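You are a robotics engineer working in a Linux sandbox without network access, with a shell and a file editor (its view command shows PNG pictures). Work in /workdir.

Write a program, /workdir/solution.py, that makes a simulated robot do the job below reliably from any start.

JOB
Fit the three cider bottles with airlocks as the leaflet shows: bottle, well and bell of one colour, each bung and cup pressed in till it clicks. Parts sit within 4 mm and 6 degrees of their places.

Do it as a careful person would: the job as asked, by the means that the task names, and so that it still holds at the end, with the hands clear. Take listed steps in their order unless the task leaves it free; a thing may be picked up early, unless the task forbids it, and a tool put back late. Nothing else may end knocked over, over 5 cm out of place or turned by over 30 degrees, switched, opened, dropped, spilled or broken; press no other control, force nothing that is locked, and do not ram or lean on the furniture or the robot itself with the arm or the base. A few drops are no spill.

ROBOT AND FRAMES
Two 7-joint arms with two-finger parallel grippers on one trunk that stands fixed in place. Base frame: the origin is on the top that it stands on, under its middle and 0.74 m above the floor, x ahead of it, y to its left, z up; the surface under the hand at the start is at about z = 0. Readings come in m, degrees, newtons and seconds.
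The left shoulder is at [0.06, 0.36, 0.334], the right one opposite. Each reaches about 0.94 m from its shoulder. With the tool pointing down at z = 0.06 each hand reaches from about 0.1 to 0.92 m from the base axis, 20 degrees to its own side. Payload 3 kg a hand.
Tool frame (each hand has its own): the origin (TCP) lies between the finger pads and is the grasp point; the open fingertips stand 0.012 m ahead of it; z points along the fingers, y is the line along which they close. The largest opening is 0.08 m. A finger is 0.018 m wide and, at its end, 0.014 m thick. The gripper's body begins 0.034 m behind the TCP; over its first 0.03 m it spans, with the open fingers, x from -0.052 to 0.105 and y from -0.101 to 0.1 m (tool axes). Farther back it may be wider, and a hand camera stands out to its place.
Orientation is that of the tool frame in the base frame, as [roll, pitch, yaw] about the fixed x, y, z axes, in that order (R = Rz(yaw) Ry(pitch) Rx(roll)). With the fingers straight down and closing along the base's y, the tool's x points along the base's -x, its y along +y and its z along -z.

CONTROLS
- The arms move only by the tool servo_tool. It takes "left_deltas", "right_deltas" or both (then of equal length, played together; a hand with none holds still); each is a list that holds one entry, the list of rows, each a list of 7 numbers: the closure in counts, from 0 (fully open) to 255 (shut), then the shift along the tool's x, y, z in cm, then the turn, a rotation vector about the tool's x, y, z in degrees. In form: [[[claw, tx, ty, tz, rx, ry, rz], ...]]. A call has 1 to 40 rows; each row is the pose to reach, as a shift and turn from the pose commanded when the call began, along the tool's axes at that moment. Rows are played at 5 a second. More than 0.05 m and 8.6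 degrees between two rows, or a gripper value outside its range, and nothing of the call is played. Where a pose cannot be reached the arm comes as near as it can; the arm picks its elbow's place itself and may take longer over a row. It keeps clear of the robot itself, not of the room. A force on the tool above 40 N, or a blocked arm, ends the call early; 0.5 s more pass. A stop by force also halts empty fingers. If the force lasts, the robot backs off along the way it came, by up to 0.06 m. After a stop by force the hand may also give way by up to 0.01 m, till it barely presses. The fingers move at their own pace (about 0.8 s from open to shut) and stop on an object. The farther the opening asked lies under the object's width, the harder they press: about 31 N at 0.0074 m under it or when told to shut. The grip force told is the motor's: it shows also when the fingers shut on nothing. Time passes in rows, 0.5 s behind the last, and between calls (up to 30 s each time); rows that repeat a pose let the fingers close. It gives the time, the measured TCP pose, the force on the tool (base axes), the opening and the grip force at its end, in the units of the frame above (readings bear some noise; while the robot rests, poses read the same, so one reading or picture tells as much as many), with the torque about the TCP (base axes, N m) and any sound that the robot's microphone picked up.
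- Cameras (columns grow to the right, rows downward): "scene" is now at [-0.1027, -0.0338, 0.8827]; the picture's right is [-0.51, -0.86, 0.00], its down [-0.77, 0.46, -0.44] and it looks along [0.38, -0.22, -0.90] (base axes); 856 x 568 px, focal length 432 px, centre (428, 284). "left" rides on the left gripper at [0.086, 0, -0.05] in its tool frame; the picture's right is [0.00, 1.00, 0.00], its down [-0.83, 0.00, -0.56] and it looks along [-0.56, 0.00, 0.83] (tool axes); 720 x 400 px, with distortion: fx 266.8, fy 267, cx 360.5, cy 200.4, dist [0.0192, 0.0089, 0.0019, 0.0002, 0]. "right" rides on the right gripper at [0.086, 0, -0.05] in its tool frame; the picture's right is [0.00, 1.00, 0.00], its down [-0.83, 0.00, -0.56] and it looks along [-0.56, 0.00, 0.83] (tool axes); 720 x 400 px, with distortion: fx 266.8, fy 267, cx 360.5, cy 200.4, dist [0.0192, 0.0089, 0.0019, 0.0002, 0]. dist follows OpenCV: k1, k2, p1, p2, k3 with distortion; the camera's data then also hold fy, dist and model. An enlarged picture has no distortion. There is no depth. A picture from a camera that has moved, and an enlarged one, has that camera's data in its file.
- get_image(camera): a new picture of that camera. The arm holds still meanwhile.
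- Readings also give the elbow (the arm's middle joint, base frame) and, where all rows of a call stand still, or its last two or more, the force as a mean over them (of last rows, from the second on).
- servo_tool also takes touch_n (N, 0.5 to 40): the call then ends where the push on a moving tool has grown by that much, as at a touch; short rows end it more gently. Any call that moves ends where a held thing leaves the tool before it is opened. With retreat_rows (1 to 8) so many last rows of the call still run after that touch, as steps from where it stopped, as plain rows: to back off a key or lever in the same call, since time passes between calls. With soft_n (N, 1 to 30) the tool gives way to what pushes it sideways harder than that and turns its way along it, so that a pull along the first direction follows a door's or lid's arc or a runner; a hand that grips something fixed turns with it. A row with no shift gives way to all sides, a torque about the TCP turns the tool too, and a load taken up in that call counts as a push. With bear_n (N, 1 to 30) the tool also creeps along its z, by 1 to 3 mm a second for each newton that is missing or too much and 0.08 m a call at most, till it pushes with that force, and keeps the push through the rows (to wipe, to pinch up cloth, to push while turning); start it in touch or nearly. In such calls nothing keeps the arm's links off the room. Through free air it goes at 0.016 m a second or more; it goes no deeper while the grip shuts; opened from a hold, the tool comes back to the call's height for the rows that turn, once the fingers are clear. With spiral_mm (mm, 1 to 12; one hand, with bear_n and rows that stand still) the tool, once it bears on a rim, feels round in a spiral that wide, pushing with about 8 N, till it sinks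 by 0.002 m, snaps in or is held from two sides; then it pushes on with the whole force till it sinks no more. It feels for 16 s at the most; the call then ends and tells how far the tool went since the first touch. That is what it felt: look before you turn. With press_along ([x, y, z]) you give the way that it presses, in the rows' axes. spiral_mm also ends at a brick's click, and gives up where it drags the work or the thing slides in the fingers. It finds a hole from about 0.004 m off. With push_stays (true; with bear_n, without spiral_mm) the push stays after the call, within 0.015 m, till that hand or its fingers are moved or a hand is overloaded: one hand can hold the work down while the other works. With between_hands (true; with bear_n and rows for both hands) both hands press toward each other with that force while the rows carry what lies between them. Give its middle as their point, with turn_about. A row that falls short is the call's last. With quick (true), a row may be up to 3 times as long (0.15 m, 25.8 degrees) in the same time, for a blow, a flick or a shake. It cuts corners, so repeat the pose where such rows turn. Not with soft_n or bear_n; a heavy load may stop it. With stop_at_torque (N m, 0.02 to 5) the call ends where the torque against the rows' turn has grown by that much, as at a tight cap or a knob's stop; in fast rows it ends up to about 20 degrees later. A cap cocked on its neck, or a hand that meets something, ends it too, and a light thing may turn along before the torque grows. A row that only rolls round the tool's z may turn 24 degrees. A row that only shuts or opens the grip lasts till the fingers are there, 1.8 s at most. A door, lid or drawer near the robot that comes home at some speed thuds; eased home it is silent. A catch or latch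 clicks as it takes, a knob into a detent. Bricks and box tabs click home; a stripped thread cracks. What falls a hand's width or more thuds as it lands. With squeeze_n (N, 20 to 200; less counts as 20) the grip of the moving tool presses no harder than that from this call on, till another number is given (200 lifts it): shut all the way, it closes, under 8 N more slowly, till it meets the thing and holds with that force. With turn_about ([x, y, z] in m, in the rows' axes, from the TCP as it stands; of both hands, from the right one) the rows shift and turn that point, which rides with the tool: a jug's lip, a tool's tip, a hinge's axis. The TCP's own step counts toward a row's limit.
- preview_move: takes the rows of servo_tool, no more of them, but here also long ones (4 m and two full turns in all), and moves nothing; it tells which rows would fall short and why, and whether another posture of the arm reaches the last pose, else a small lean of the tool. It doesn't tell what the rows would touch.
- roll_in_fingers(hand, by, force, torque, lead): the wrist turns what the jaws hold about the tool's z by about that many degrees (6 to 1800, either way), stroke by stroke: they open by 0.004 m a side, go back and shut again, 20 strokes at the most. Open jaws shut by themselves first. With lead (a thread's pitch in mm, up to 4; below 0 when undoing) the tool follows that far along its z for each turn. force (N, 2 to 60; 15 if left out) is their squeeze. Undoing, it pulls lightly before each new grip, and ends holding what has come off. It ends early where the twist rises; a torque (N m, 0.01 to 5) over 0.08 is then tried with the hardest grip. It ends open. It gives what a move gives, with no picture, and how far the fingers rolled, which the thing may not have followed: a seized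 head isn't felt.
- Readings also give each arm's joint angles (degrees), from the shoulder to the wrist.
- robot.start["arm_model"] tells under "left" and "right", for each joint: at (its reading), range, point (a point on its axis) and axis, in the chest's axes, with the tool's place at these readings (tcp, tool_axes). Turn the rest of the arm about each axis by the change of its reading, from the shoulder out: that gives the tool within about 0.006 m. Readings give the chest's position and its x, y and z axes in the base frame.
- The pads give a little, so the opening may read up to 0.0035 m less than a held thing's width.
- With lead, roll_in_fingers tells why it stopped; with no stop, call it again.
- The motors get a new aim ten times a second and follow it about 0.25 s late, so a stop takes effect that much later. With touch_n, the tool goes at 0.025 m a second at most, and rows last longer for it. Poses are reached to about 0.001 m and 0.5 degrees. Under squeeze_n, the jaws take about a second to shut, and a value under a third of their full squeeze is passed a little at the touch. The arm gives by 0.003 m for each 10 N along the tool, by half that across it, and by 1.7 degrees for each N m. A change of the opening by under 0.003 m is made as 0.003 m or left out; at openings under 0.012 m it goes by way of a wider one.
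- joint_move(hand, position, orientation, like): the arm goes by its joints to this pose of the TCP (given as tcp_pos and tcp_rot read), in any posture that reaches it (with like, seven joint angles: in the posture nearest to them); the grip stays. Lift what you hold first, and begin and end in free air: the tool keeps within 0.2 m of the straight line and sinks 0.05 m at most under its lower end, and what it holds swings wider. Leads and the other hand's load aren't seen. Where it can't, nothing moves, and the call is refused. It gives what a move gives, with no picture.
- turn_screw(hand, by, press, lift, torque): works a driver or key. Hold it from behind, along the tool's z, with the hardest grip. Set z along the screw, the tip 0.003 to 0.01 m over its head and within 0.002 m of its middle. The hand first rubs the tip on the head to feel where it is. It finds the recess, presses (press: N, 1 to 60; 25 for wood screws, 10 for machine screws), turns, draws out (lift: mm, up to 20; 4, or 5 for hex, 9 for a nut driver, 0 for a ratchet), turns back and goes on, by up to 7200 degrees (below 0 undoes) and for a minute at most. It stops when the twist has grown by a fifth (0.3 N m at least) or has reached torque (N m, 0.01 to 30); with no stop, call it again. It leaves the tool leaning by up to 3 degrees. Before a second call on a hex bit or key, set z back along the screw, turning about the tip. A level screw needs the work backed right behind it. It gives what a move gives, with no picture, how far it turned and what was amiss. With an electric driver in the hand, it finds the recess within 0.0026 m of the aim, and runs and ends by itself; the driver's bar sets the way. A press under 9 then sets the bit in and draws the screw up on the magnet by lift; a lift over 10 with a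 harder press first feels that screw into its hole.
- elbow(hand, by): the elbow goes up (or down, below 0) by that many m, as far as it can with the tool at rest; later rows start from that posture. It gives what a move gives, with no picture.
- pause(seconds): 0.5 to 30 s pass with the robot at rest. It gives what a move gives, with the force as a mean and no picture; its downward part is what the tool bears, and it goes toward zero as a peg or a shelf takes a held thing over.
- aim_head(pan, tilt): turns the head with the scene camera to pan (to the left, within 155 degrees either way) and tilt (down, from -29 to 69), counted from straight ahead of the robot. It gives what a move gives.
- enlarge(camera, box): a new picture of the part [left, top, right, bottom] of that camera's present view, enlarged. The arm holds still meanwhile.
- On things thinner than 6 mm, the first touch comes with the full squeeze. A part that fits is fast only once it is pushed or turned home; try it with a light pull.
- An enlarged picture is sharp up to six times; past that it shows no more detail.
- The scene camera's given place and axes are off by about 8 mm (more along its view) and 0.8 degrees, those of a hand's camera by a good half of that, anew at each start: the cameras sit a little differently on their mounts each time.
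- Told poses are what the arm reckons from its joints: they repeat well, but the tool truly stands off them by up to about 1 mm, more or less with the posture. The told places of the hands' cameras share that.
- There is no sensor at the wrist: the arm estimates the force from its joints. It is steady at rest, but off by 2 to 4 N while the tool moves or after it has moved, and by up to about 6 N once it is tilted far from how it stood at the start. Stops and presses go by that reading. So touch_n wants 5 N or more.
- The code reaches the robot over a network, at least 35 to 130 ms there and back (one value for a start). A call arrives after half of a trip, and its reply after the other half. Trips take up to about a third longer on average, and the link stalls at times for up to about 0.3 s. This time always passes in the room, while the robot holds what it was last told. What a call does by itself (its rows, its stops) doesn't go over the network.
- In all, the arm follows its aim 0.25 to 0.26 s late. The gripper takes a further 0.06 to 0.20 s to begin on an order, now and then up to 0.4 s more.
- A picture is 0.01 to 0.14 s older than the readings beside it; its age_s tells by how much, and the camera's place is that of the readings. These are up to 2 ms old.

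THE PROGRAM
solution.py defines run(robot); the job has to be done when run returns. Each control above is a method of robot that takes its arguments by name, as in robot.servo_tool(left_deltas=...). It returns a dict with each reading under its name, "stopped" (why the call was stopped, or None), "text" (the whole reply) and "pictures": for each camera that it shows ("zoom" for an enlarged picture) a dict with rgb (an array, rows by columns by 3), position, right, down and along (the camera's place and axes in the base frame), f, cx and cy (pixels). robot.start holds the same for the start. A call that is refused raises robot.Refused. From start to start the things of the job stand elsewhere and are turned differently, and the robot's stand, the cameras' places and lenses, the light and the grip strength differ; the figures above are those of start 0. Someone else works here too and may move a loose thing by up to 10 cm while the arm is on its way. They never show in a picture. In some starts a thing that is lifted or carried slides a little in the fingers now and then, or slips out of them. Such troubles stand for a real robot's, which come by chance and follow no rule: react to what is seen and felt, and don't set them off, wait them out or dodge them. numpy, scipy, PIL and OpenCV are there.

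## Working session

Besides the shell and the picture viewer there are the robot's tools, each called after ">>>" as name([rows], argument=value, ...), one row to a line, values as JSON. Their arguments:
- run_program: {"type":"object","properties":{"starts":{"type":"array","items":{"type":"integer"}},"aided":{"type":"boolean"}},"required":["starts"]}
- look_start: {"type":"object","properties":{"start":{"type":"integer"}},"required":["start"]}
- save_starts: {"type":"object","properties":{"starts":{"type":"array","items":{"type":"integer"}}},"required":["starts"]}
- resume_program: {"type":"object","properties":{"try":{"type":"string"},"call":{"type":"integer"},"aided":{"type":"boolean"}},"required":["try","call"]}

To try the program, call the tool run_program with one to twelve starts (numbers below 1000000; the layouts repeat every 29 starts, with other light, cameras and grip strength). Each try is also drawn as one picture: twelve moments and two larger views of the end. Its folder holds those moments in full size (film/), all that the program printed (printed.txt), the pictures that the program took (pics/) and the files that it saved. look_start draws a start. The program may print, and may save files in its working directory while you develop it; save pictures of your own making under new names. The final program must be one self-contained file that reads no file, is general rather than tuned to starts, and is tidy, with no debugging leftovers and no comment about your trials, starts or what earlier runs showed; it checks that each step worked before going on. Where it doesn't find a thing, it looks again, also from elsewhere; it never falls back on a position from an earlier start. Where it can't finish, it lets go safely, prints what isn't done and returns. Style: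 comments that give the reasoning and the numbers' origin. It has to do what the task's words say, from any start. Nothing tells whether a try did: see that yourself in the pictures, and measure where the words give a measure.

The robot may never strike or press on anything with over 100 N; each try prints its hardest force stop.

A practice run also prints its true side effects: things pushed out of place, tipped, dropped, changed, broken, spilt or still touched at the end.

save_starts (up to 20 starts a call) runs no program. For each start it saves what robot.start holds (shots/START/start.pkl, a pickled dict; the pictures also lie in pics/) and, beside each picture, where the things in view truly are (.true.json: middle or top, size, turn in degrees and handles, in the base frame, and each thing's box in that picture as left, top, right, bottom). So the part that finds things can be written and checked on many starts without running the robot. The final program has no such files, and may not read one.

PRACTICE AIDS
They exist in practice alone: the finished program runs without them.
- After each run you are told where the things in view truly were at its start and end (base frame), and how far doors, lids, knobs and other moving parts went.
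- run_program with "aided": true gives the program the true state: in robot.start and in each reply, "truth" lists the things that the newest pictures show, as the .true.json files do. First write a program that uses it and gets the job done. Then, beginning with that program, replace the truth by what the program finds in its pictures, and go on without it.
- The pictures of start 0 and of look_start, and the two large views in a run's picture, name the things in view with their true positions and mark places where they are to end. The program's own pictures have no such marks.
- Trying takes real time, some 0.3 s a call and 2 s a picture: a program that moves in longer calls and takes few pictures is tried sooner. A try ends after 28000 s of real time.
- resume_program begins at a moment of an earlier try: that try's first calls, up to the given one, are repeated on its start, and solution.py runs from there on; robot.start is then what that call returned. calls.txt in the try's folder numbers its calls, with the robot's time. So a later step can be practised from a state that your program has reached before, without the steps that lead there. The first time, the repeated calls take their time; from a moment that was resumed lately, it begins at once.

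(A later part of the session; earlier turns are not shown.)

```bash
cd /workdir; sed -n 1,290p src/g_job.py
```

```text
# ---------------------------------------------------------------- the job
# Where things may stand while they are not yet seen: bottles anywhere, the leaflet at the far side.
SOLIDS["unseen"] = [at(Prism([(0, 0), (800, 0), (800, 270), (500, 270), (420, 170), (0, 170)], 2400))]
UNSEEN = Thing("unseen", np.eye(4))
WHOLE = (0, 0, WIDTH, HEIGHT)
TOUCH = 8  # N: clear of the 2 to 6 N by which the arm's estimate is off
PRESS = 30  # N: more than the 25 N that a push fit may need, less than the 40 N at which the robot stops
PUSH_FITS = ("bung", "cup")
# This near its seat, a part has found its hole: a push fit is then 6 mm in, a bottle 18 mm.
ENTERED = {"bottle": 0.012, "bung": 0.009, "cup": 0.009, "bell": 0.005}
AWKWARD = 7.0  # a move that costs more than this is made in two, by way of a free spot, if that can be done
# How a part may have shifted in the fingers: along the tool's x and z (m), and about its y (degrees).
SLIPS = ([(0.006 * math.cos(a), 0.006 * math.sin(a), 0) for a in np.arange(8) * math.pi / 4]
         + [(0.012, 0, 0), (-0.012, 0, 0), (0, 0.012, 0)] + [(0, 0, a) for a in (-40, -25, -12, 12, 25, 40)])


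class Job:
    def __init__(self, robot):
        readings = dict(robot.start)
        self.robot, self.table = robot, None
        self.arms = {side: Arm(robot, side, readings) for side in SIDES}
        self.active = self.arms["left"]
        self.failed = {side: [] for side in SIDES}  # tool poses that have gone wrong
        self.passed = []  # places of parts near the rack that may stay there while the bottles go in

    # ------------------------------------------------------------ moving about
    def other(self, arm):
        return self.arms[SIDES[1 - SIDES.index(arm.side)]]

    def scope(self, arm):
        other, table = self.other(arm), self.table
        things = table.fixed + table.parts if table else FEET
        if not table or any(kind == "bottle" for kind, _ in table.missing()) and not arm.load:
            things = things + [UNSEEN]
        return Scope(arm.side, things, Balls(body_balls(other.side, other.q, other.hand)), self.failed[arm.side])

    def scopes(self, table):
        """For planning: each arm's scope with the other one parked."""
        return [Scope(side, table.fixed + table.parts, Balls(body_balls(other, PARKED, hand_balls(FULL_OPEN))),
                      self.failed[side], 0.3 * (side != self.active.side)) for side, other in (SIDES, SIDES[::-1])]

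    def go(self, arm, *goals):
        """Takes the arm round the obstacles to the first of the postures to which there is a way, with a
        bottle kept upright. Returns that posture's number."""
        upright = arm.load.axis if arm.load and arm.load.kind == "bottle" else None
        for number, goal in enumerate(goals):
            route = self.scope(arm).route(arm.q, goal, arm.hand, upright)
            if route:
                for posture in route:
                    arm.swing(posture)
                return number
        raise Trouble(f"no way is found for the {arm.side} arm")

    def park(self, arm):
        if travel(arm.q, PARKED) > 15:
            self.go(arm, PARKED)

    def use(self, arm):
        """Parks the other arm, so that this one has the table to itself."""
        self.park(self.other(arm))
        self.active = arm

    # ------------------------------------------------------------ looking
    def look(self, arm, box=WHOLE, depth=np.inf):
        """A view with the robot's own body blanked out, as far as that lies within depth of the camera."""
        body = np.concatenate([POST.balls] + [body_balls(a.side, a.q, hand_balls(a.opening))
                                              for a in self.arms.values()])
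        near = np.linalg.norm(body[:, :3] - (arm.T @ CAMERA)[:3, 3], axis=1) - body[:, 3] < depth
        return View(arm.picture(box), arm, body[near])

    def look_at(self, arm, point, radius):
        return self.look(arm, arm.box_round(point, radius), np.linalg.norm(point - (arm.T @ CAMERA)[:3, 3]) + radius)

    def aim_camera(self, arm, eye, target, roll=0, spread=30):
        """Brings the arm's camera to the eye, turned within spread of the roll. Tells whether it could."""
        self.use(arm)
        rolls, scope = roll + np.arange(-spread, spread + 1, 15), self.scope(arm)
        T = looking(eye, target, rolls)
        index, cost, (q,) = scope.reach(T)
        cost = cost + abs(rolls[index] - roll) / spread + travel(q, arm.q) / 150
        cost = cost + shortfall(scope.hand_gap(T, arm.hand)[index], 0.02, 0.04)
        if np.isfinite(cost).any():
            self.go(arm, *q[np.argsort(cost)[:min(3, np.isfinite(cost).sum())]])
        return np.isfinite(cost).any()

    def overlook(self, target, eye):
        """Views of the stretch of table round the target, by whichever arm can bring its camera to the eye."""
        for arm in sorted(self.arms.values(), key=lambda a: abs(BASE[a.side][1] - eye[1]) - 0.3 * (a is self.active)):
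            if self.aim_camera(arm, eye, target, spread=90):
                return [self.look(arm), self.look_at(arm, target, 0.12)]
        return []

    def survey(self):
        """Finds the rack, sets both cameras by it, and finds everything else."""
        left, right = self.arms.values()
        found = None
        for y in (0.05, 0.3, -0.2):
            if not found and self.aim_camera(left, [0.3, y, 0.58], [0.28, y, 0]):
                views = [self.look(left)]
                left.grey = right.grey = grey_of(views[0])
                found = find_wells(views[0], [0.3, y], (0.25, 0.6))
        if not found:
            raise Trouble("the rack is not to be seen")
        rack, colours = found
        middle = rack.centre
        # From 0.58 m up, two stands for each arm cover the table. Two more, turned a quarter either way above
        # the rack, tell a camera's shift on its mount from its turn.
        for arm, way in ((left, 1), (right, -1)):
            first = len(views)
            for x, y in ((0.24, middle[1] + 0.38 * way), (0.36, middle[1] + 0.13 * way)):
                if self.aim_camera(arm, [x, y, 0.58], [0.28, y, 0]):
                    views += [self.look(arm, box) for box in (WHOLE, (180, 0, 540, 200), (180, 100, 540, 300))]
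                    arm.grey = grey_of(views[first])
            for roll in (-75, 75):
                if self.aim_camera(arm, middle + turn(UP, -roll) @ [0.06, 0, 0.34], middle, roll, 45):
                    views.append(self.look_at(arm, middle, 0.17))
        rack = calibrate(rack, views)
        self.table = Table(rack, colours, *(self.spot_flat(find, rack, views) for find in (find_leaflet, find_board)))
        self.table.search(views, [0.3, middle[1]], (0.32, 0.64))

    def spot_flat(self, find, rack, views):
        """The leaflet or the board. While it is not found, views from other stands are added."""
        for stand in (None, (0.2, 0.0), (0.4, -0.3), (0.4, 0.3)):
            if stand:
                x, y = stand[0], rack.centre[1] + stand[1]
                views += self.overlook(np.array([0.37, y, 0]), np.array([x, y, 0.6]))
            thing, support = find([view for view in views if view.wide], rack)
            if support > 0.42:
                return fit(thing, views, (0.0012, 0.0007), STANDING)[0]
        raise Trouble("the leaflet or the board is not to be seen")

    def hunt(self, near, twist):
        """Looks for missing parts until they are found: near the given place first, then along the foot of the
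        leaflet, which hides pale cups from the survey, then over the whole table. Each place is seen from
        two sides, which the twist (degrees) turns from one hunt to the next."""
        table = self.table
        places = [] if near is None else [near * [1, 1, 0]]
        places += [apply(table.leaflet.T, [-0.12, y, 0]) for y in (0.1, -0.1)]
        places += [np.array([x, table.rack.centre[1] + y, 0]) for y in (-0.2, -0.5, 0.1, 0.4) for x in (0.4, 0.17)]
        for place in places:
            views = []
            for offset in ([0.05, 0.07, 0.42], [0.02, -0.07, 0.46]):
                if table.missing():
                    views += self.overlook(place, place + turn(UP, twist) @ offset)
                    table.search(views, place, (0.2, 0.3))

    def relocate(self, part, views, afresh=False):
        """Finds the part anew in close views, and puts what lies right beside it in its true place. It is
        enough that its lines are still where they were; afresh, other ways to lie are weighed even so."""
        table = self.table
        table.loose.remove(part)
        found, support = refine(part, views, table.fixed)
        if afresh or support < TRACKED[part.kind]:
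            other, score = identify(part.kind, part.colour, views, part.centre, table.hiders(), found)
            if score > SURE[part.kind] and not any(clash(other, p) for p in table.parts):
                found = other
            elif support < TRACKED[part.kind]:
                raise Trouble(f"the {part} is no longer where it was", part.centre)
        for things, play in ((table.loose, 4), (table.fixed, 0.5)):
            for k, thing in enumerate(things):
                if thing.kind not in ("rack", "foot") and thing.distance(found.centre[None])[0] < 0.06:
                    seen, support = fit(thing, views, (0.0015, 0.0007), (0.002, 0.002, 0.0002, 0.1, 0.1, play), [found])
                    things[k] = seen if support > 0.4 else thing
        table.loose.append(found)
        return found

    def held(self, arm, view):
        """Measures how the part sits in the fingers, which squash a bung to their opening. It is taken to be
        about as it was grasped, unless the view bears out a slip clearly better."""
        squash = np.clip((arm.opening + 0.001) / arm.hold.width, 0.75, 1) if arm.load.kind == "bung" else 1
        to_base = arm.T @ np.diag([1, squash, 1, 1])
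        fits = []
        for x, z, degrees in [(0, 0, 0)] + SLIPS:
            guess = arm.load.moved(to_base @ nudged(arm.hold.T, np.array([x, 0, z, 0, math.radians(degrees), 0]), PAD * UP))
            fits.append(fit(guess, [view], (0.002, 0.001, 0.0005), (0.0012, 0.0004, 0.0012, 0.7, 3, 0.7),
                            axes=arm.T[:3, :3]))
        best = max(fits, key=lambda found: found[1])
        slipped = best[1] > max(fits[0][1] + 0.08, HELD[arm.load.kind])
        T = np.linalg.inv(to_base) @ (best if slipped else fits[0])[0].T
        arm.load = arm.load.moved(swung(arm.hold.T, T[:3, 2], T[:3, 3]))
        if slipped:
            arm.hold = arm.hold._replace(T=arm.load.T)

    def look_in_hand(self, arm, beyond=0.0):
        """Measures the held part in a view that reaches that far beyond its foot, and returns the view."""
        part = arm.carried
        view = self.look_at(arm, part.centre - part.axis * beyond / 2, (part.size[2] + beyond) / 2 + 0.015)
        self.held(arm, view)
        return view

    # ------------------------------------------------------------ picking up
    def pick(self, arm, part, stance):
        """Closes in on the part, looking at it from three distances, since it may be moved meanwhile."""
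        self.use(arm)
        arm.grip(stance.opening)
        self.go(arm, stance.back)
        T, views, entry = stance.T, [], arm.T
        try:
            for back, radius in ((BACK, 0.08), (0.035, 0.05), (0.0, 0.045)):
                if views:
                    arm.creep(shifted(T, -back * T[:3, 2]), TOUCH if back == 0 else None)
                views = views[-1:] + [self.look_at(arm, part.centre, radius + part.size[2] / 4)]
                before, part = part, self.relocate(part, views[-1:], afresh=len(views) == 1)
                if len(views) > 1 and np.linalg.norm(part.centre - before.centre) < 0.006:
                    part = self.relocate(part, views)
                T, opening = self.reaim(arm, part, stance.hold, T, 0.004 if back == 0 else 0.02)
                if back and abs(opening - arm.opening) > 0.004:
                    arm.grip(opening)
            if np.linalg.norm(T[:3, 3] - arm.T[:3, 3]) > 0.0015:
                arm.creep(T, TOUCH)
            if not arm.close_on(stance.hold):
                arm.grip(opening)
                raise Trouble(f"the fingers did not close on the {part} as they should")
        except Trouble:
            arm.glide(shifted(arm.T, min((entry[:3, 3] - arm.T[:3, 3]) @ T[:3, 2], 0) * T[:3, 2]))
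            raise
        self.table.loose.remove(part)
        # Along the line in which they close, the pads have set it as planned.
        T = np.linalg.inv(arm.T) @ part.T
        T[1] = stance.hold.T[1]
        arm.hold = stance.hold._replace(T=swung(stance.hold.T, T[:3, 2], T[:3, 3]))
        arm.load = part.moved(arm.hold.T)
        return part

    def reaim(self, arm, part, hold, T, allowed):
        """The grasp, and its opening, that is most like the tool pose T now that the part is seen better."""
        poses, cost, opening = picking(self.scope(arm).without(part), hold, part, 2)
        turns = np.degrees(Rotation.from_matrix(T[:3, :3].T @ poses[:, :3, :3]).magnitude())
        k = np.argmin(cost + turns / 6)
        if np.linalg.norm(poses[k, :3, 3] - T[:3, 3]) > allowed or turns[k] > 20 or np.isinf(cost[k]):
            raise Trouble(f"the {part} lies otherwise than planned for")
        return poses[k], opening[k]

    # ------------------------------------------------------------ putting down
    def carry(self, arm, goal):
        """Takes the held part to above the goal, in a stance that suits the way it now sits in the fingers."""
        scope, hold = self.scope(arm), arm.hold._replace(T=arm.load.T)
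        options = stances(scope, hold, *placing(scope, hold, goal), goal.rise)
        options = sorted(options, key=lambda option: option.cost + travel(option.above, arm.q) / 250)[:6]
        return options[self.go(arm, *(option.above for option in options))]

    def let_go(self, arm, opening):
        """Opens, and backs the hand off along its fingers. Returns the part as it was left."""
        part, arm.load = arm.carried, None
        arm.grip(opening)
        arm.glide(shifted(arm.T, -BACK * arm.T[:3, 2]), 0.015)
        return part

    def set_down(self, arm, goal):
        stance = self.carry(arm, goal)
        self.look_in_hand(arm)
        drop = lowest(arm.carried) - lowest(arm.load.moved(stance.T @ stance.hold.T))
        T = shifted(stance.T, (arm.T[2, 3] - drop - stance.T[2, 3]) * UP)
        arm.creep(shifted(T, 0.02 * UP))
        arm.glide(shifted(T, -0.002 * UP), 0.003, touch_n=TOUCH)
        if arm.T[2, 3] - T[2, 3] > 0.014:
            raise Trouble(f"the {arm.load} meets something before it is down")
        part = self.let_go(arm, stance.opening + 0.006)
        self.table.loose.append(part)
        self.relocate(part, [self.look_at(arm, part.centre, 0.08)], afresh=True)

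    def put_away(self, arm, origin):
        """Frees the hand after a mishap: the part goes to a free spot, or back to the pose origin."""
        part = arm.carried
        goals = [rest_goal(part, spot, tilts) for tilts in SET_DOWN[part.kind] for spot in self.table.free_spots(part)]
        for goal in goals + [Goal(spun(origin), LIFT[part.kind], None)]:
            try:
                return self.set_down(arm, goal)
            except Trouble:
                if not arm.load:
                    raise
        # With no way to anywhere, it is lowered where it is till it rests on something.
        arm.rise(-lowest(arm.carried), 0.005, touch_n=TOUCH)
        raise Trouble(f"the {part} had to be left where it was", self.let_go(arm, arm.hold.width + 0.012).centre)

    # ------------------------------------------------------------ fitting
    def line_up(self, arm, colour):
        """Brings the held part to just above its seat and returns the tool pose that seats it; or None if the
        part has turned so far in the fingers that the hand needs another stance. Part and base are
        measured in one picture, so that most of the camera's error drops out."""
        table, kind = self.table, arm.load.kind
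        for clear in (0.01, 0.006):
            view = self.look_in_hand(arm, 0.05)
            base = table.seat(kind, colour)[1]
            if base:
                seen, support = table.measure(base.kind, colour, [view], arm.carried)
                table.seated[base.kind, colour] = seen if support > 0.3 else base
            if angle_between(arm.carried.axis, UP) > 8:
                return None
            T = aligned(arm.T, arm.load.T, table.seat(kind, colour)[0])
```

```bash
cd /workdir; sed -n 291,540p src/g_job.py
```

```text
            arm.creep(shifted(T, (DEPTHS[kind] + clear) * UP))
        return T

    def enter(self, arm, T):
        """Lowers the held part toward the tool pose T till it bears, and feels round for the hole if it has
        met the rim. Tells whether it is in."""
        height, entered = T[2, 3], ENTERED[arm.load.kind]
        for feel in (False, True):
            if feel:
                arm.stay(bear_n=10, spiral_mm=5, press_along=(arm.T[:3, :3].T @ -UP).tolist())
                T = shifted(arm.T, (height - arm.T[2, 3]) * UP)
            arm.glide(shifted(T, -0.005 * UP), 0.003, touch_n=TOUCH)
            # A touch may be no more than a rub on the way in, which a gentle push overcomes.
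            if entered - 0.001 < arm.T[2, 3] - height < 0.018:
                arm.press(11, height + entered - 0.002)
            if arm.T[2, 3] - height < entered:
                return True
        return False

    def seat(self, arm, colour):
        """Fits the held part at the well of that colour, in up to three tries."""
        table, kind, clicks = self.table, arm.load.kind, arm.clicks
        for _ in range(3):
            stance = self.carry(arm, table.goal(kind, colour))
            hover, T = arm.T[2, 3], self.line_up(arm, colour)
            if T is not None and self.enter(arm, T):
                break
            arm.rise(hover - arm.T[2, 3])
        else:
            self.failed[arm.side].append(stance.T)
            raise Trouble(f"the {arm.load} does not find its hole")
        if kind in PUSH_FITS and arm.clicks == clicks:
            arm.press(PRESS, T[2, 3] - 0.005)
        table.seated[kind, colour] = self.let_go(arm, max(stance.opening, arm.hold.width + 0.012))
        self.confirm(arm, kind, colour, kind not in PUSH_FITS or arm.clicks > clicks)

    def proud(self, kind, colour, views):
        """By how much a fitted part stands proud of its seat, or None if the views do not show it there."""
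        table = self.table
        fits = [table.measure(kind, colour, views, proud=h) for h in np.arange(0, DEPTHS[kind] + 0.001, 0.005)]
        part, support = max(fits, key=lambda found: found[1] + 0.08 * (found is fits[0]))
        if support < 0.3:
            return None
        table.seated[kind, colour] = part
        return part.T[2, 3] - table.seat(kind, colour)[0][2, 3]

    def side_views(self, target):
        """Views of the stacks from the robot's side and slantwise from above, where nothing hides them."""
        for azimuth, (radius, height) in itertools.product((0, 35, -35), ((0.17, 0.17), (0.12, 0.25))):
            eye = target + turn(UP, azimuth) @ [-radius, 0, height]
            for arm in (self.active, self.other(self.active)):
                if self.aim_camera(arm, eye, target, spread=180):
                    return [self.look_at(arm, target, radius) for radius in (0.16, 0.08)]
        raise Trouble("the stacks cannot be looked at")

    def confirm(self, arm, kind, colour, clicked):
        """Makes sure by eye that the part sits on its seat, from a second side if the first raises a doubt.
        A push fit that has not clicked is pressed from above. What still is not home counts as loose again."""
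        table = self.table
        part = table.seated[kind, colour]
        proud = self.proud(kind, colour, [self.look_at(arm, part.centre, part.radius + 0.02)])
        if proud is None or proud > 0.003:
            proud = self.proud(kind, colour, self.side_views(part.centre))
        if proud is not None and kind in PUSH_FITS and not clicked:
            clicked = self.press_home(kind, colour)
            proud = self.proud(kind, colour, self.side_views(part.centre))
        if proud is None or proud > (0.004 if clicked else 0.002):
            part = table.seated.pop((kind, colour))
            table.loose += [] if proud is None else [part]
            raise Trouble(f"the {part} does not sit on its seat", part.centre)

    def press_home(self, kind, colour):
        """Presses a part down with the fingertips, 18 mm apart so that they bear on a bung's top as well as
        on a cup's rim. Tells whether it clicked."""
        part, seat = self.table.seated[kind, colour], self.table.seat(kind, colour)[0]
        hold = Hold(pose(turn([0, 1, 0], 180), (part.size[2] + TIP) * UP), 0.018, 0)
        options = []
        for scope in self.scopes(self.table):
            scope = scope.without(part)
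            options += [(stance.cost + scope.delay, scope.side, stance)
                        for stance in stances(scope, hold, *picking(scope, hold, part), 0.02)]
        if not options:
            return False
        _, side, stance = min(options, key=lambda option: option[0])
        arm = self.arms[side]
        self.use(arm)
        arm.grip(hold.width)
        self.go(arm, stance.back)
        clicks, floor = arm.clicks, stance.T[2, 3] - (part.T[2, 3] - seat[2, 3]) - 0.004
        arm.creep(shifted(stance.T, 0.012 * UP))
        arm.rise(floor - arm.T[2, 3], 0.003, touch_n=TOUCH)
        arm.press(PRESS, floor)
        arm.rise(BACK)
        return arm.clicks > clicks

    def transfer(self, move, colour=None):
        """Picks a part and fits it at the well of that colour or, with no colour, sets it down at its goal."""
        arm = self.arms[move.side]
        try:
            part = self.pick(arm, move.part, move.pick)
        except Trouble:
            self.failed[arm.side].append(move.pick.T)
            raise
        try:
            arm.rise(LIFT[part.kind])
            self.look_in_hand(arm)
            if colour:
                self.seat(arm, colour)
            else:
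                self.set_down(arm, move.goal)
        except Trouble:
            if arm.load:
                self.failed[arm.side].append(move.pick.T)
                arm.rise(0.04)
                self.put_away(arm, part.T)
            raise

    # ------------------------------------------------------------ deciding what to do next
    def direct_move(self, table, part, colours, bound=np.inf):
        """The best move of the part to its seat at one of those wells, and that well's colour."""
        best, grasps = (None, None), Grasps(self.scopes(table), part, HOLDS)
        for colour in [colour for colour in colours if part.colour in (None, colour)]:
            move = grasps.best_move(table.goal(part.kind, colour), bound)
            if move:
                best, bound = (move, colour), move.cost
        return best

    def prospect(self, part, T):
        """What it will cost to seat the part from the pose T when its turn comes."""
        table = self.table.foreseen(part, T)
        colours = [colour for colour in table.vacant(part.kind) if part.colour in (None, colour)]
        move, _ = self.direct_move(table, table.loose[-1], colours[-1:], 2 * AWKWARD)
        return move.cost if move else np.inf

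    def move_aside(self, part):
        """The best move of the part to a free spot, from which it can be seated well; and both costs summed."""
        best, bound, grasps = None, np.inf, Grasps(self.scopes(self.table), part, ALL_HOLDS)
        for spot in self.table.free_spots(part):
            for tilts in SET_DOWN[part.kind]:
                move = grasps.best_move(rest_goal(part, spot, tilts), bound - 1.5)
                if move:
                    cost = move.cost + min(self.prospect(part, move.place.T @ move.place.hold.T), 3 * AWKWARD)
                    if cost < bound:
                        best, bound = move, cost
            if best and bound < best.cost + 3:
                break
        return best, bound

    def make_room(self, part):
        """A move of the neighbour that keeps the hands from the part, or None."""
        table = self.table
        near = sorted((p for p in table.loose if p is not part), key=lambda p: p.distance(part.centre[None])[0])[:4]
        for count in range(len(near) + 1):
            if Grasps(self.scopes(table.without(near[:count])), part, ALL_HOLDS).exist():
                return next((move for move, _ in map(self.move_aside, near[:count][::-1]) if move), None)
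        return None

    def clear_rack(self):
        """A move of a part that lies in a well or would be walled in by the bottles, or None."""
        table = self.table
        room = {part: min(table.room(part, colour) for colour in table.vacant("bottle"))
                for part in table.loose if part.kind != "bottle"}
        for part in sorted(room, key=room.get):
            in_well = room[part] < 0.006
            if in_well or all(np.linalg.norm(part.centre - place) > 0.01 for place in self.passed):
                later = np.inf if in_well else self.prospect(part, part.T)
                move, cost = self.move_aside(part) if later > AWKWARD - 2 else (None, np.inf)
                if move and cost - move.cost < later - 2:
                    return move
                move = later > 2 * AWKWARD and self.make_room(part)
                if move:
                    return move
                if in_well:
                    raise Trouble(f"no way is found to take the {part} out of the rack")
                self.passed.append(part.centre)
        return None

    def next_move(self, kind):
        """The move that seats one more part of that kind, and its well's colour; or a move toward that."""
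        table = self.table
        move = kind == "bottle" and self.clear_rack()
        if move:
            return move, None
        parts, colours = [p for p in table.loose if p.kind == kind], table.vacant(kind)
        if not parts:
            raise Trouble(f"a {kind} is not to be found")
        # A cup is held from the side, and the middle bottle is best reached while its neighbours are bare.
        if kind == "cup" and table.colours[1] in colours:
            colours = [table.colours[1]]
        best = None, None
        for part in parts:
            found = self.direct_move(table, part, colours, best[0].cost if best[0] else np.inf)
            best = found if found[0] else best
        if best[0] and best[0].cost < AWKWARD:
            return best
        move, cost = min(map(self.move_aside, parts), key=lambda found: found[1])
        if best[0] and not cost < best[0].cost + 2:
            return best
        move = move or next(filter(None, map(self.make_room, parts)), None)
        if not move:
            raise Trouble(f"no way is found to take a {kind}")
        return move, None

    def inspect(self):
        """Looks over the finished stacks. A bell is the one part that a knock could have taken off its seat."""
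        table = self.table
        views = self.side_views(table.seat("bell", table.colours[1])[0][:3, 3])[:1]
        for colour in COLOURS:
            proud = self.proud("bell", colour, views)
            if proud is None or proud > 0.003:
                self.confirm(self.active, "bell", colour, True)

    def work(self):
        """Goes through the leaflet's steps. Each mishap is met by looking and planning anew, and the number
        of moves is bounded at several times the twelve that the job takes."""
        near, sought, troubles = None, [], 0
        for _ in range(60):
            try:
                if not self.table:
                    self.survey()
                kind = next((kind for kind in ORDER if self.table.vacant(kind)), None)
                if not kind:
                    return self.inspect()
                missing = self.table.missing()
                if missing != sought or all(part.kind != kind for part in self.table.loose):
                    self.hunt(near, 50 * troubles)
                    sought = self.table.missing()
                self.transfer(*self.next_move(kind))
            except Trouble as trouble:
                print(f"Trying anew: {trouble}.")
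                near, troubles = trouble.near, troubles + 1
                if troubles > 25:
                    break
        return None

    def run(self):
        self.work()
        for arm in (self.active, self.other(self.active)):
            try:
                self.park(arm)
            except Trouble as trouble:
                print(f"Not parked: {trouble}.")
        undone = [f"{kind} at the {colour} well" for kind in ORDER for colour in COLOURS
                  if not self.table or colour in self.table.vacant(kind)]
        print(f"Not done: {', '.join(undone)}." if undone else "All three bottles are fitted with their airlocks.")
```

```bash
cd /workdir; cat src/e_vision.py
```

```text
# ---------------------------------------------------------------- pictures
# Hue and its tolerance in degrees, once the grey table is made neutral. The woods lie between bung and yellow.
HUES = {"green": (112, 28), "yellow": (49, 9), "red": (358, 10), "bung": (10, 9), "board": (23, 9),
        "yellow label": (44, 10), "vivid": (0, 400)}


def ramp(value, low, high):
    return np.clip((value - low) / (high - low), 0, 1)


def lightness(value):
    """A scale on which a step is about as large in shade as in sun, where the picture nears white."""
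    return 0.6 * np.log((value + 0.08) / (1.2 - np.minimum(value, 1.05)))


def sample(image, uv):
    """The image at the places uv (rows, columns, 2); NaN outside it."""
    uv = np.clip(uv, -1e4, 1e4).astype(np.float32)
    return cv2.remap(image, uv, None, cv2.INTER_LINEAR, borderMode=cv2.BORDER_CONSTANT, borderValue=[np.nan] * 4)


class View:
    """A hand camera's picture, with the robot's own body (spheres) blanked out."""

    def __init__(self, picture, arm, body):
        self.arm, self.tool, self.opening, self.f = arm, arm.T, arm.opening, picture["f"]
        self.wide = self.f < 1.1 * FOCAL
        self.middle = np.array([picture["cx"], picture["cy"]]) - 0.5
        self.told = pose(np.stack([picture[k] for k in ("right", "down", "along")], 1), picture["position"])
        self.rgb = cv2.GaussianBlur(picture["rgb"].astype(np.float32) / 255, (0, 0), 0.7)
        self.blank = np.zeros(self.rgb.shape[:2], np.float32)
        angles = np.linspace(0, 2 * np.pi, 16, endpoint=False)[:, None]
        for *centre, radius in body:
            if apply(np.linalg.inv(self.T), centre)[2] > radius + 0.01:
                u, v = across(unit(centre - self.eye))
                rim = self.project(centre + (radius + 0.0015) * (u * np.cos(angles) + v * np.sin(angles)))
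                cv2.fillConvexPoly(self.blank, np.rint(np.clip(rim, -2e4, 2e4)).astype(np.int32), math.nan)
        # Edges are looked for in lightness and in two opposed colours.
        r, g, b = np.moveaxis(np.log(self.rgb + 0.08), -1, 0)
        self.tones = np.stack([lightness(self.rgb.mean(-1)), r - g, (r + g) / 2 - b], -1) + self.blank[..., None]

    @property
    def T(self):
        return self.told @ self.arm.mount

    @property
    def eye(self):
        return self.T[:3, 3]

    def project(self, points, T=None):
        p = apply(np.linalg.inv(self.T if T is None else T), points)
        return self.middle + self.f * p[..., :2] / np.maximum(p[..., 2:], 1e-4)

    def pixel(self, point):
        """The size of a pixel at that point, in m."""
        return max(apply(np.linalg.inv(self.T), point)[2], 0.01) / self.f

    def shows(self, points):
        return np.isfinite(sample(self.blank, self.project(np.reshape(points, (1, -1, 3)))))[0]

    def likeness(self, name, points, hiders=()):
        """How much the picture has the named colour at the points (rows, columns, 3). It is NaN where they
        are unseen or lie within the outline of one of the hiders."""
        uv, blank = self.project(points), self.blank.copy()
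        for thing in hiders:
            corners = apply(thing.T, thing.edges(self.eye, 0.02)[0])
            corners = self.project(corners[(corners - self.eye) @ self.T[:3, 2] > 0.02])
            if len(corners) > 2:
                hull = cv2.convexHull(np.rint(np.clip(corners, -2e4, 2e4)).astype(np.int32))
                cv2.fillConvexPoly(blank, hull, math.nan)
                cv2.polylines(blank, [hull], True, math.nan, 1 + int(min(0.005 / self.pixel(thing.centre), 20)))
        rgb = sample(self.rgb, uv) / self.arm.grey + sample(blank, uv)[..., None]
        if name == "white":
            return lightness(rgb.min(-1))
        hue, saturation, value = np.moveaxis(cv2.cvtColor(np.nan_to_num(rgb), cv2.COLOR_RGB2HSV), -1, 0)
        off = np.abs((hue - HUES[name][0] + 180) % 360 - 180) / HUES[name][1]
        return ramp(off, 1.5, 0.5) * ramp(saturation * value / (value + 0.03), 0.18, 0.36) + 0 * rgb[..., 0]


def grid(centre, half, cell):
    """A level grid of points (rows along y, columns along x) about the centre."""
    x, y = (np.arange(-round(h / cell), round(h / cell) + 1) * cell for h in np.broadcast_to(half, 2))
    return centre + np.stack([*np.meshgrid(x, y), np.zeros((len(y), len(x)))], -1)


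def mean_seen(values):
    """The mean along the first axis of what is not NaN, else 0."""
    seen = np.isfinite(values)
    return np.where(seen, values, 0).sum(0) / np.maximum(seen.sum(0), 1)


def peaks(score, apart, count, least):
    """Indices of the highest places of a map that lie that many cells apart."""
    score, found = score.copy(), []
    while len(found) < count and score.max() > least:
        row, column = np.unravel_index(score.argmax(), score.shape)
        found.append((row, column))
        cv2.circle(score, (int(column), int(row)), int(apart), -9.0, -1)
    return found


def grey_of(view):
    """The camera's colour cast: the median tint of the picture's dull half, which is mostly the table."""
    rgb = sample(view.rgb + view.blank[..., None], view.project(grid([0.3, view.eye[1], 0], (0.25, 0.4), 0.01)))
    rgb = rgb[np.isfinite(rgb).all(-1)]
    saturation = 1 - rgb.min(1) / (rgb.max(1) + 0.01)
    tint = np.median((rgb / (rgb.mean(1, keepdims=True) + 1e-3))[saturation <= np.median(saturation)], 0)
    return tint.astype(np.float32)


def find_wells(view, centre, half):
    """The rack, from three coloured rings in a row, and the colours of its wells along its y; or None."""
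    cell = 0.002
    points = grid([*centre[:2], RACK_TOP + WELL.box[1, 2]], half, cell)
    radius = np.linalg.norm(grid(np.zeros(3), 0.056, cell), axis=-1)
    ring, outside, inside = abs(radius - 0.035) < 0.004, abs(radius - 0.05) < 0.005, radius < 0.024
    kernel = ring / ring.sum() - 0.5 * outside / outside.sum() - 0.5 * inside / inside.sum()
    rings = []
    for colour in COLOURS:
        score = cv2.filter2D(np.nan_to_num(view.likeness(colour, points)), -1, kernel.astype(np.float32))
        rings.append([(score[at], points[at], colour) for at in peaks(score, 0.03 / cell, 5, 0.15)])
    best = None
    for three in itertools.product(*rings):
        for a, b, c in itertools.permutations(three):
            way = unit(c[1] - a[1])
            middle = (a[1] + b[1] + c[1]) / 3
            error = max(np.linalg.norm(middle + k * WELL_PITCH * way - r[1]) for k, r in zip((-1, 0, 1), (a, b, c)))
            score = a[0] + b[0] + c[0] - error / 0.02
            if error < 0.012 and way[1] >= 0 and (best is None or score > best[0]):
                T = pose(np.stack([np.cross(way, UP), way, UP], 1), middle * [1, 1, 0])
                best = score, Thing("rack", T), (a[2], b[2], c[2])
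    return best and best[1:]



# ---------------------------------------------------------------- fitting shapes to pictures
class Contour:
    """The lines of a thing that one view can show, as points and tangents in the thing's axes."""

    def __init__(self, thing, view, others=()):
        self.view = view
        points, tangents = thing.edges(view.eye, max(4 * view.pixel(thing.centre), thing.radius / 14))
        seen = view.shows(apply(thing.T, points))
        for hider in (thing, *others):
            seen[seen] = ~hider.hides(apply(thing.T, points[seen]), view.eye)
        self.points, self.tangents = points[seen], tangents[seen]

    def match(self, T, sigma):
        """Looks for edges square to each line with the thing at T, within about sigma (m). Returns the points,
        the directions in which moving them closes the gap, the gaps (m) and how sure each is (0 to 1)."""
        view, camera = self.view, self.view.T
        points = apply(T, self.points)
        uv = view.project(points)
        along = unit(view.project(apply(T, self.points + 0.0005 * self.tangents)) - uv)
        normal = along @ [[0, 1], [-1, 0]]
        depth = (points - camera[:3, 3]) @ camera[:3, 2]
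        pixel = depth[:, None] / view.f
        step = np.maximum(pixel, sigma / 3)
        places = uv[:, None] + (np.arange(-10, 11) * step / pixel)[..., None] * normal[:, None]
        a, b, c = (sample(view.tones, places + k * (step / pixel * along)[:, None]) for k in (-1, 0, 1))
        profile = (a + b + c) / 3
        strength = np.linalg.norm(np.nan_to_num(profile[:, 2:] - profile[:, :-2]), axis=-1)
        before, here, after = strength[:, :-2], strength[:, 1:-1], strength[:, 2:]
        peak = (here > before) & (here >= after) & (before > 0) & (after > 0)
        gaps = (np.arange(-8, 9) + 0.5 * (after - before) / np.maximum(2 * here - before - after, 1e-6)) * step
        # An edge that crosses the line, rather than running along it, does not count.
        here = np.maximum(here - np.linalg.norm(np.nan_to_num(a - c)[:, 2:-2], axis=-1), 0)
        # The picture's grain makes steps of about 0.03, the outline of a cup on the table about 0.2.
        belief = peak * here ** 2 / (here ** 2 + 0.12 ** 2) * np.exp(-0.5 * (gaps / np.maximum(sigma, pixel)) ** 2)
        total = belief.sum(1)
        gap = (belief * np.where(peak, gaps, 0)).sum(1) / (total + 1e-9)
        direction = np.c_[normal, -(normal * (uv - view.middle)).sum(1) / view.f] @ camera[:3, :3].T
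        return points, direction, gap, total / (total + 0.2)


def nudged(T, change, about):
    """The pose T shifted by change[:3] and turned by the rotation vector change[3:] about a point."""
    R = Rotation.from_rotvec(change[3:]).as_matrix()
    return pose(R, about + change[:3] - R @ about) @ T


def fit(thing, views, sigmas, leeway, others=(), axes=np.eye(3)):
    """Draws the thing's lines onto the edges in the views, narrowing the search through the sigmas. The
    leeway is how far it may well be off, along and about the axes (m, degrees). The others may hide parts of it.
    Returns the thing and the share of its lines that the pictures bear out."""
    axes = np.kron(np.eye(2), axes)
    stiffness = axes / np.r_[leeway[:3], np.radians(leeway[3:])] ** 2 @ axes.T
    moved, support = np.zeros(6), 0.0
    for sigma in sigmas:
        contours = [Contour(thing, view, others) for view in views]
        contours = [c for c in contours if len(c.points) > 8]
        for _ in range(3 if contours else 0):
            H, pull, sure = stiffness, -stiffness @ moved, []
            for contour in contours:
                points, direction, gap, weight = contour.match(thing.T, sigma)
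                J = np.c_[direction, np.cross(points - thing.centre, direction)]
                # Neighbouring points err alike, so a whole contour counts as some twenty readings.
                worth = weight * min(1.0, 20 / len(gap)) / (contour.view.pixel(thing.centre) ** 2 + sigma ** 2 / 4)
                H, pull = H + J.T * worth @ J, pull + J.T * worth @ gap
                sure.append(weight)
            change = np.linalg.solve(H, pull)
            thing, moved = thing.moved(nudged(thing.T, change, thing.centre)), moved + change
            support = np.concatenate(sure).mean()
    return thing, support


STANDING = (0.02, 0.02, 0.0005, 0.1, 0.1, 10)  # the leeway of a thing that stands flat on the table


# The seam between a black pad and its white finger, in tool axes with y counted from the pad's face.
SEAM = np.array(chain((0.0088, 0.0095, -0.004), (0.0088, 0.0095, 0.009), 10)
                + chain((0.0078, 0.0095, -0.005), (-0.0052, 0.0095, -0.005), 10))


def find_tcp(view):
    """Where the TCP lies in the camera's own axes, going by the seams of both fingers in a wide view."""
    light, offset = lightness(view.rgb.mean(-1)), np.zeros(3)
    for step, count in ((0.001, 10), (0.0002, 6)):
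        offsets = offset + step * np.array(list(itertools.product(range(-count, count + 1), repeat=3)))
        contrast = 0
        for finger, way in itertools.product((1, -1), (1, -1)):
            points = (SEAM + [0, view.opening / 2 + way * max(step, 0.0004), 0]) * [1, finger, 1]
            seen = sample(light, view.project(apply(view.tool, offsets[:, None] + points)))
            contrast = contrast + way * np.nan_to_num(seen).sum(1)
        offset = offsets[contrast.argmax()]
    return apply(np.linalg.inv(view.T) @ view.tool, offset)


def calibrate(rack, views):
    """Sets the mounts of the cameras so that all views agree on one rack and show the fingers where they are.
    Returns that rack."""
    sightings = []
    for view in views:
        found = find_wells(view, rack.centre, (0.09, 0.2))
        if found:
            seen, support = fit(found[0], [view], (0.003, 0.0015, 0.0007), (0.01, 0.01, 0.01, 1, 1, 3))
            contour = Contour(seen, view)
            points, direction, gap, weight = contour.match(seen.T, 0.0007)
            # Each edge found is a plane through the eye, which stays put in the camera's own axes.
            scale = np.sqrt(weight * 40 / len(gap)) / view.pixel(seen.centre)
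            if support > 0.35:
                sightings.append((view, contour.points, direction @ view.T[:3, :3], gap, scale))
    marks = [(view, find_tcp(view)) for view in views if view.wide]
    arms = list(dict.fromkeys(view.arm for view in views))
    # The task's figures: a mount is off by about 5 mm and half a degree, a told pose by up to 1 mm.
    mount_spread, pose_spread = np.repeat([0.003, 0.006], 3), np.repeat([0.0004, 0.001], 3)

    def unpack(x):
        x = x.reshape(-1, 6)
        mounts = {arm: nudged(np.eye(4), row * mount_spread, np.zeros(3)) for arm, row in zip(arms, x[1:])}
        return nudged(rack.T, x[0] * [0.03, 0.03, 0.003, 0.0005, 0.0005, 0.1], rack.centre), mounts, x[1 + len(arms):]

    def errors(x):
        T, mounts, slips = unpack(x)
        out = [x] + [(apply(np.linalg.inv(view.told @ mounts[view.arm]), view.tool[:3, 3]) - tcp) / 0.0003
                     for view, tcp in marks]
        for (view, points, direction, gap, scale), slip in zip(sightings, slips):
            camera = view.told @ mounts[view.arm] @ nudged(np.eye(4), slip * pose_spread, np.zeros(3))
            out.append(((apply(np.linalg.inv(camera) @ T, points) * direction).sum(1) - gap) * scale)
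        return np.concatenate(out)

    T, mounts, _ = unpack(least_squares(errors, np.zeros(6 * (1 + len(arms) + len(sightings)))).x)
    for arm, mount in mounts.items():
        arm.mount = mount
    return rack.moved(shifted(T, -T[2, 3] * UP))
```

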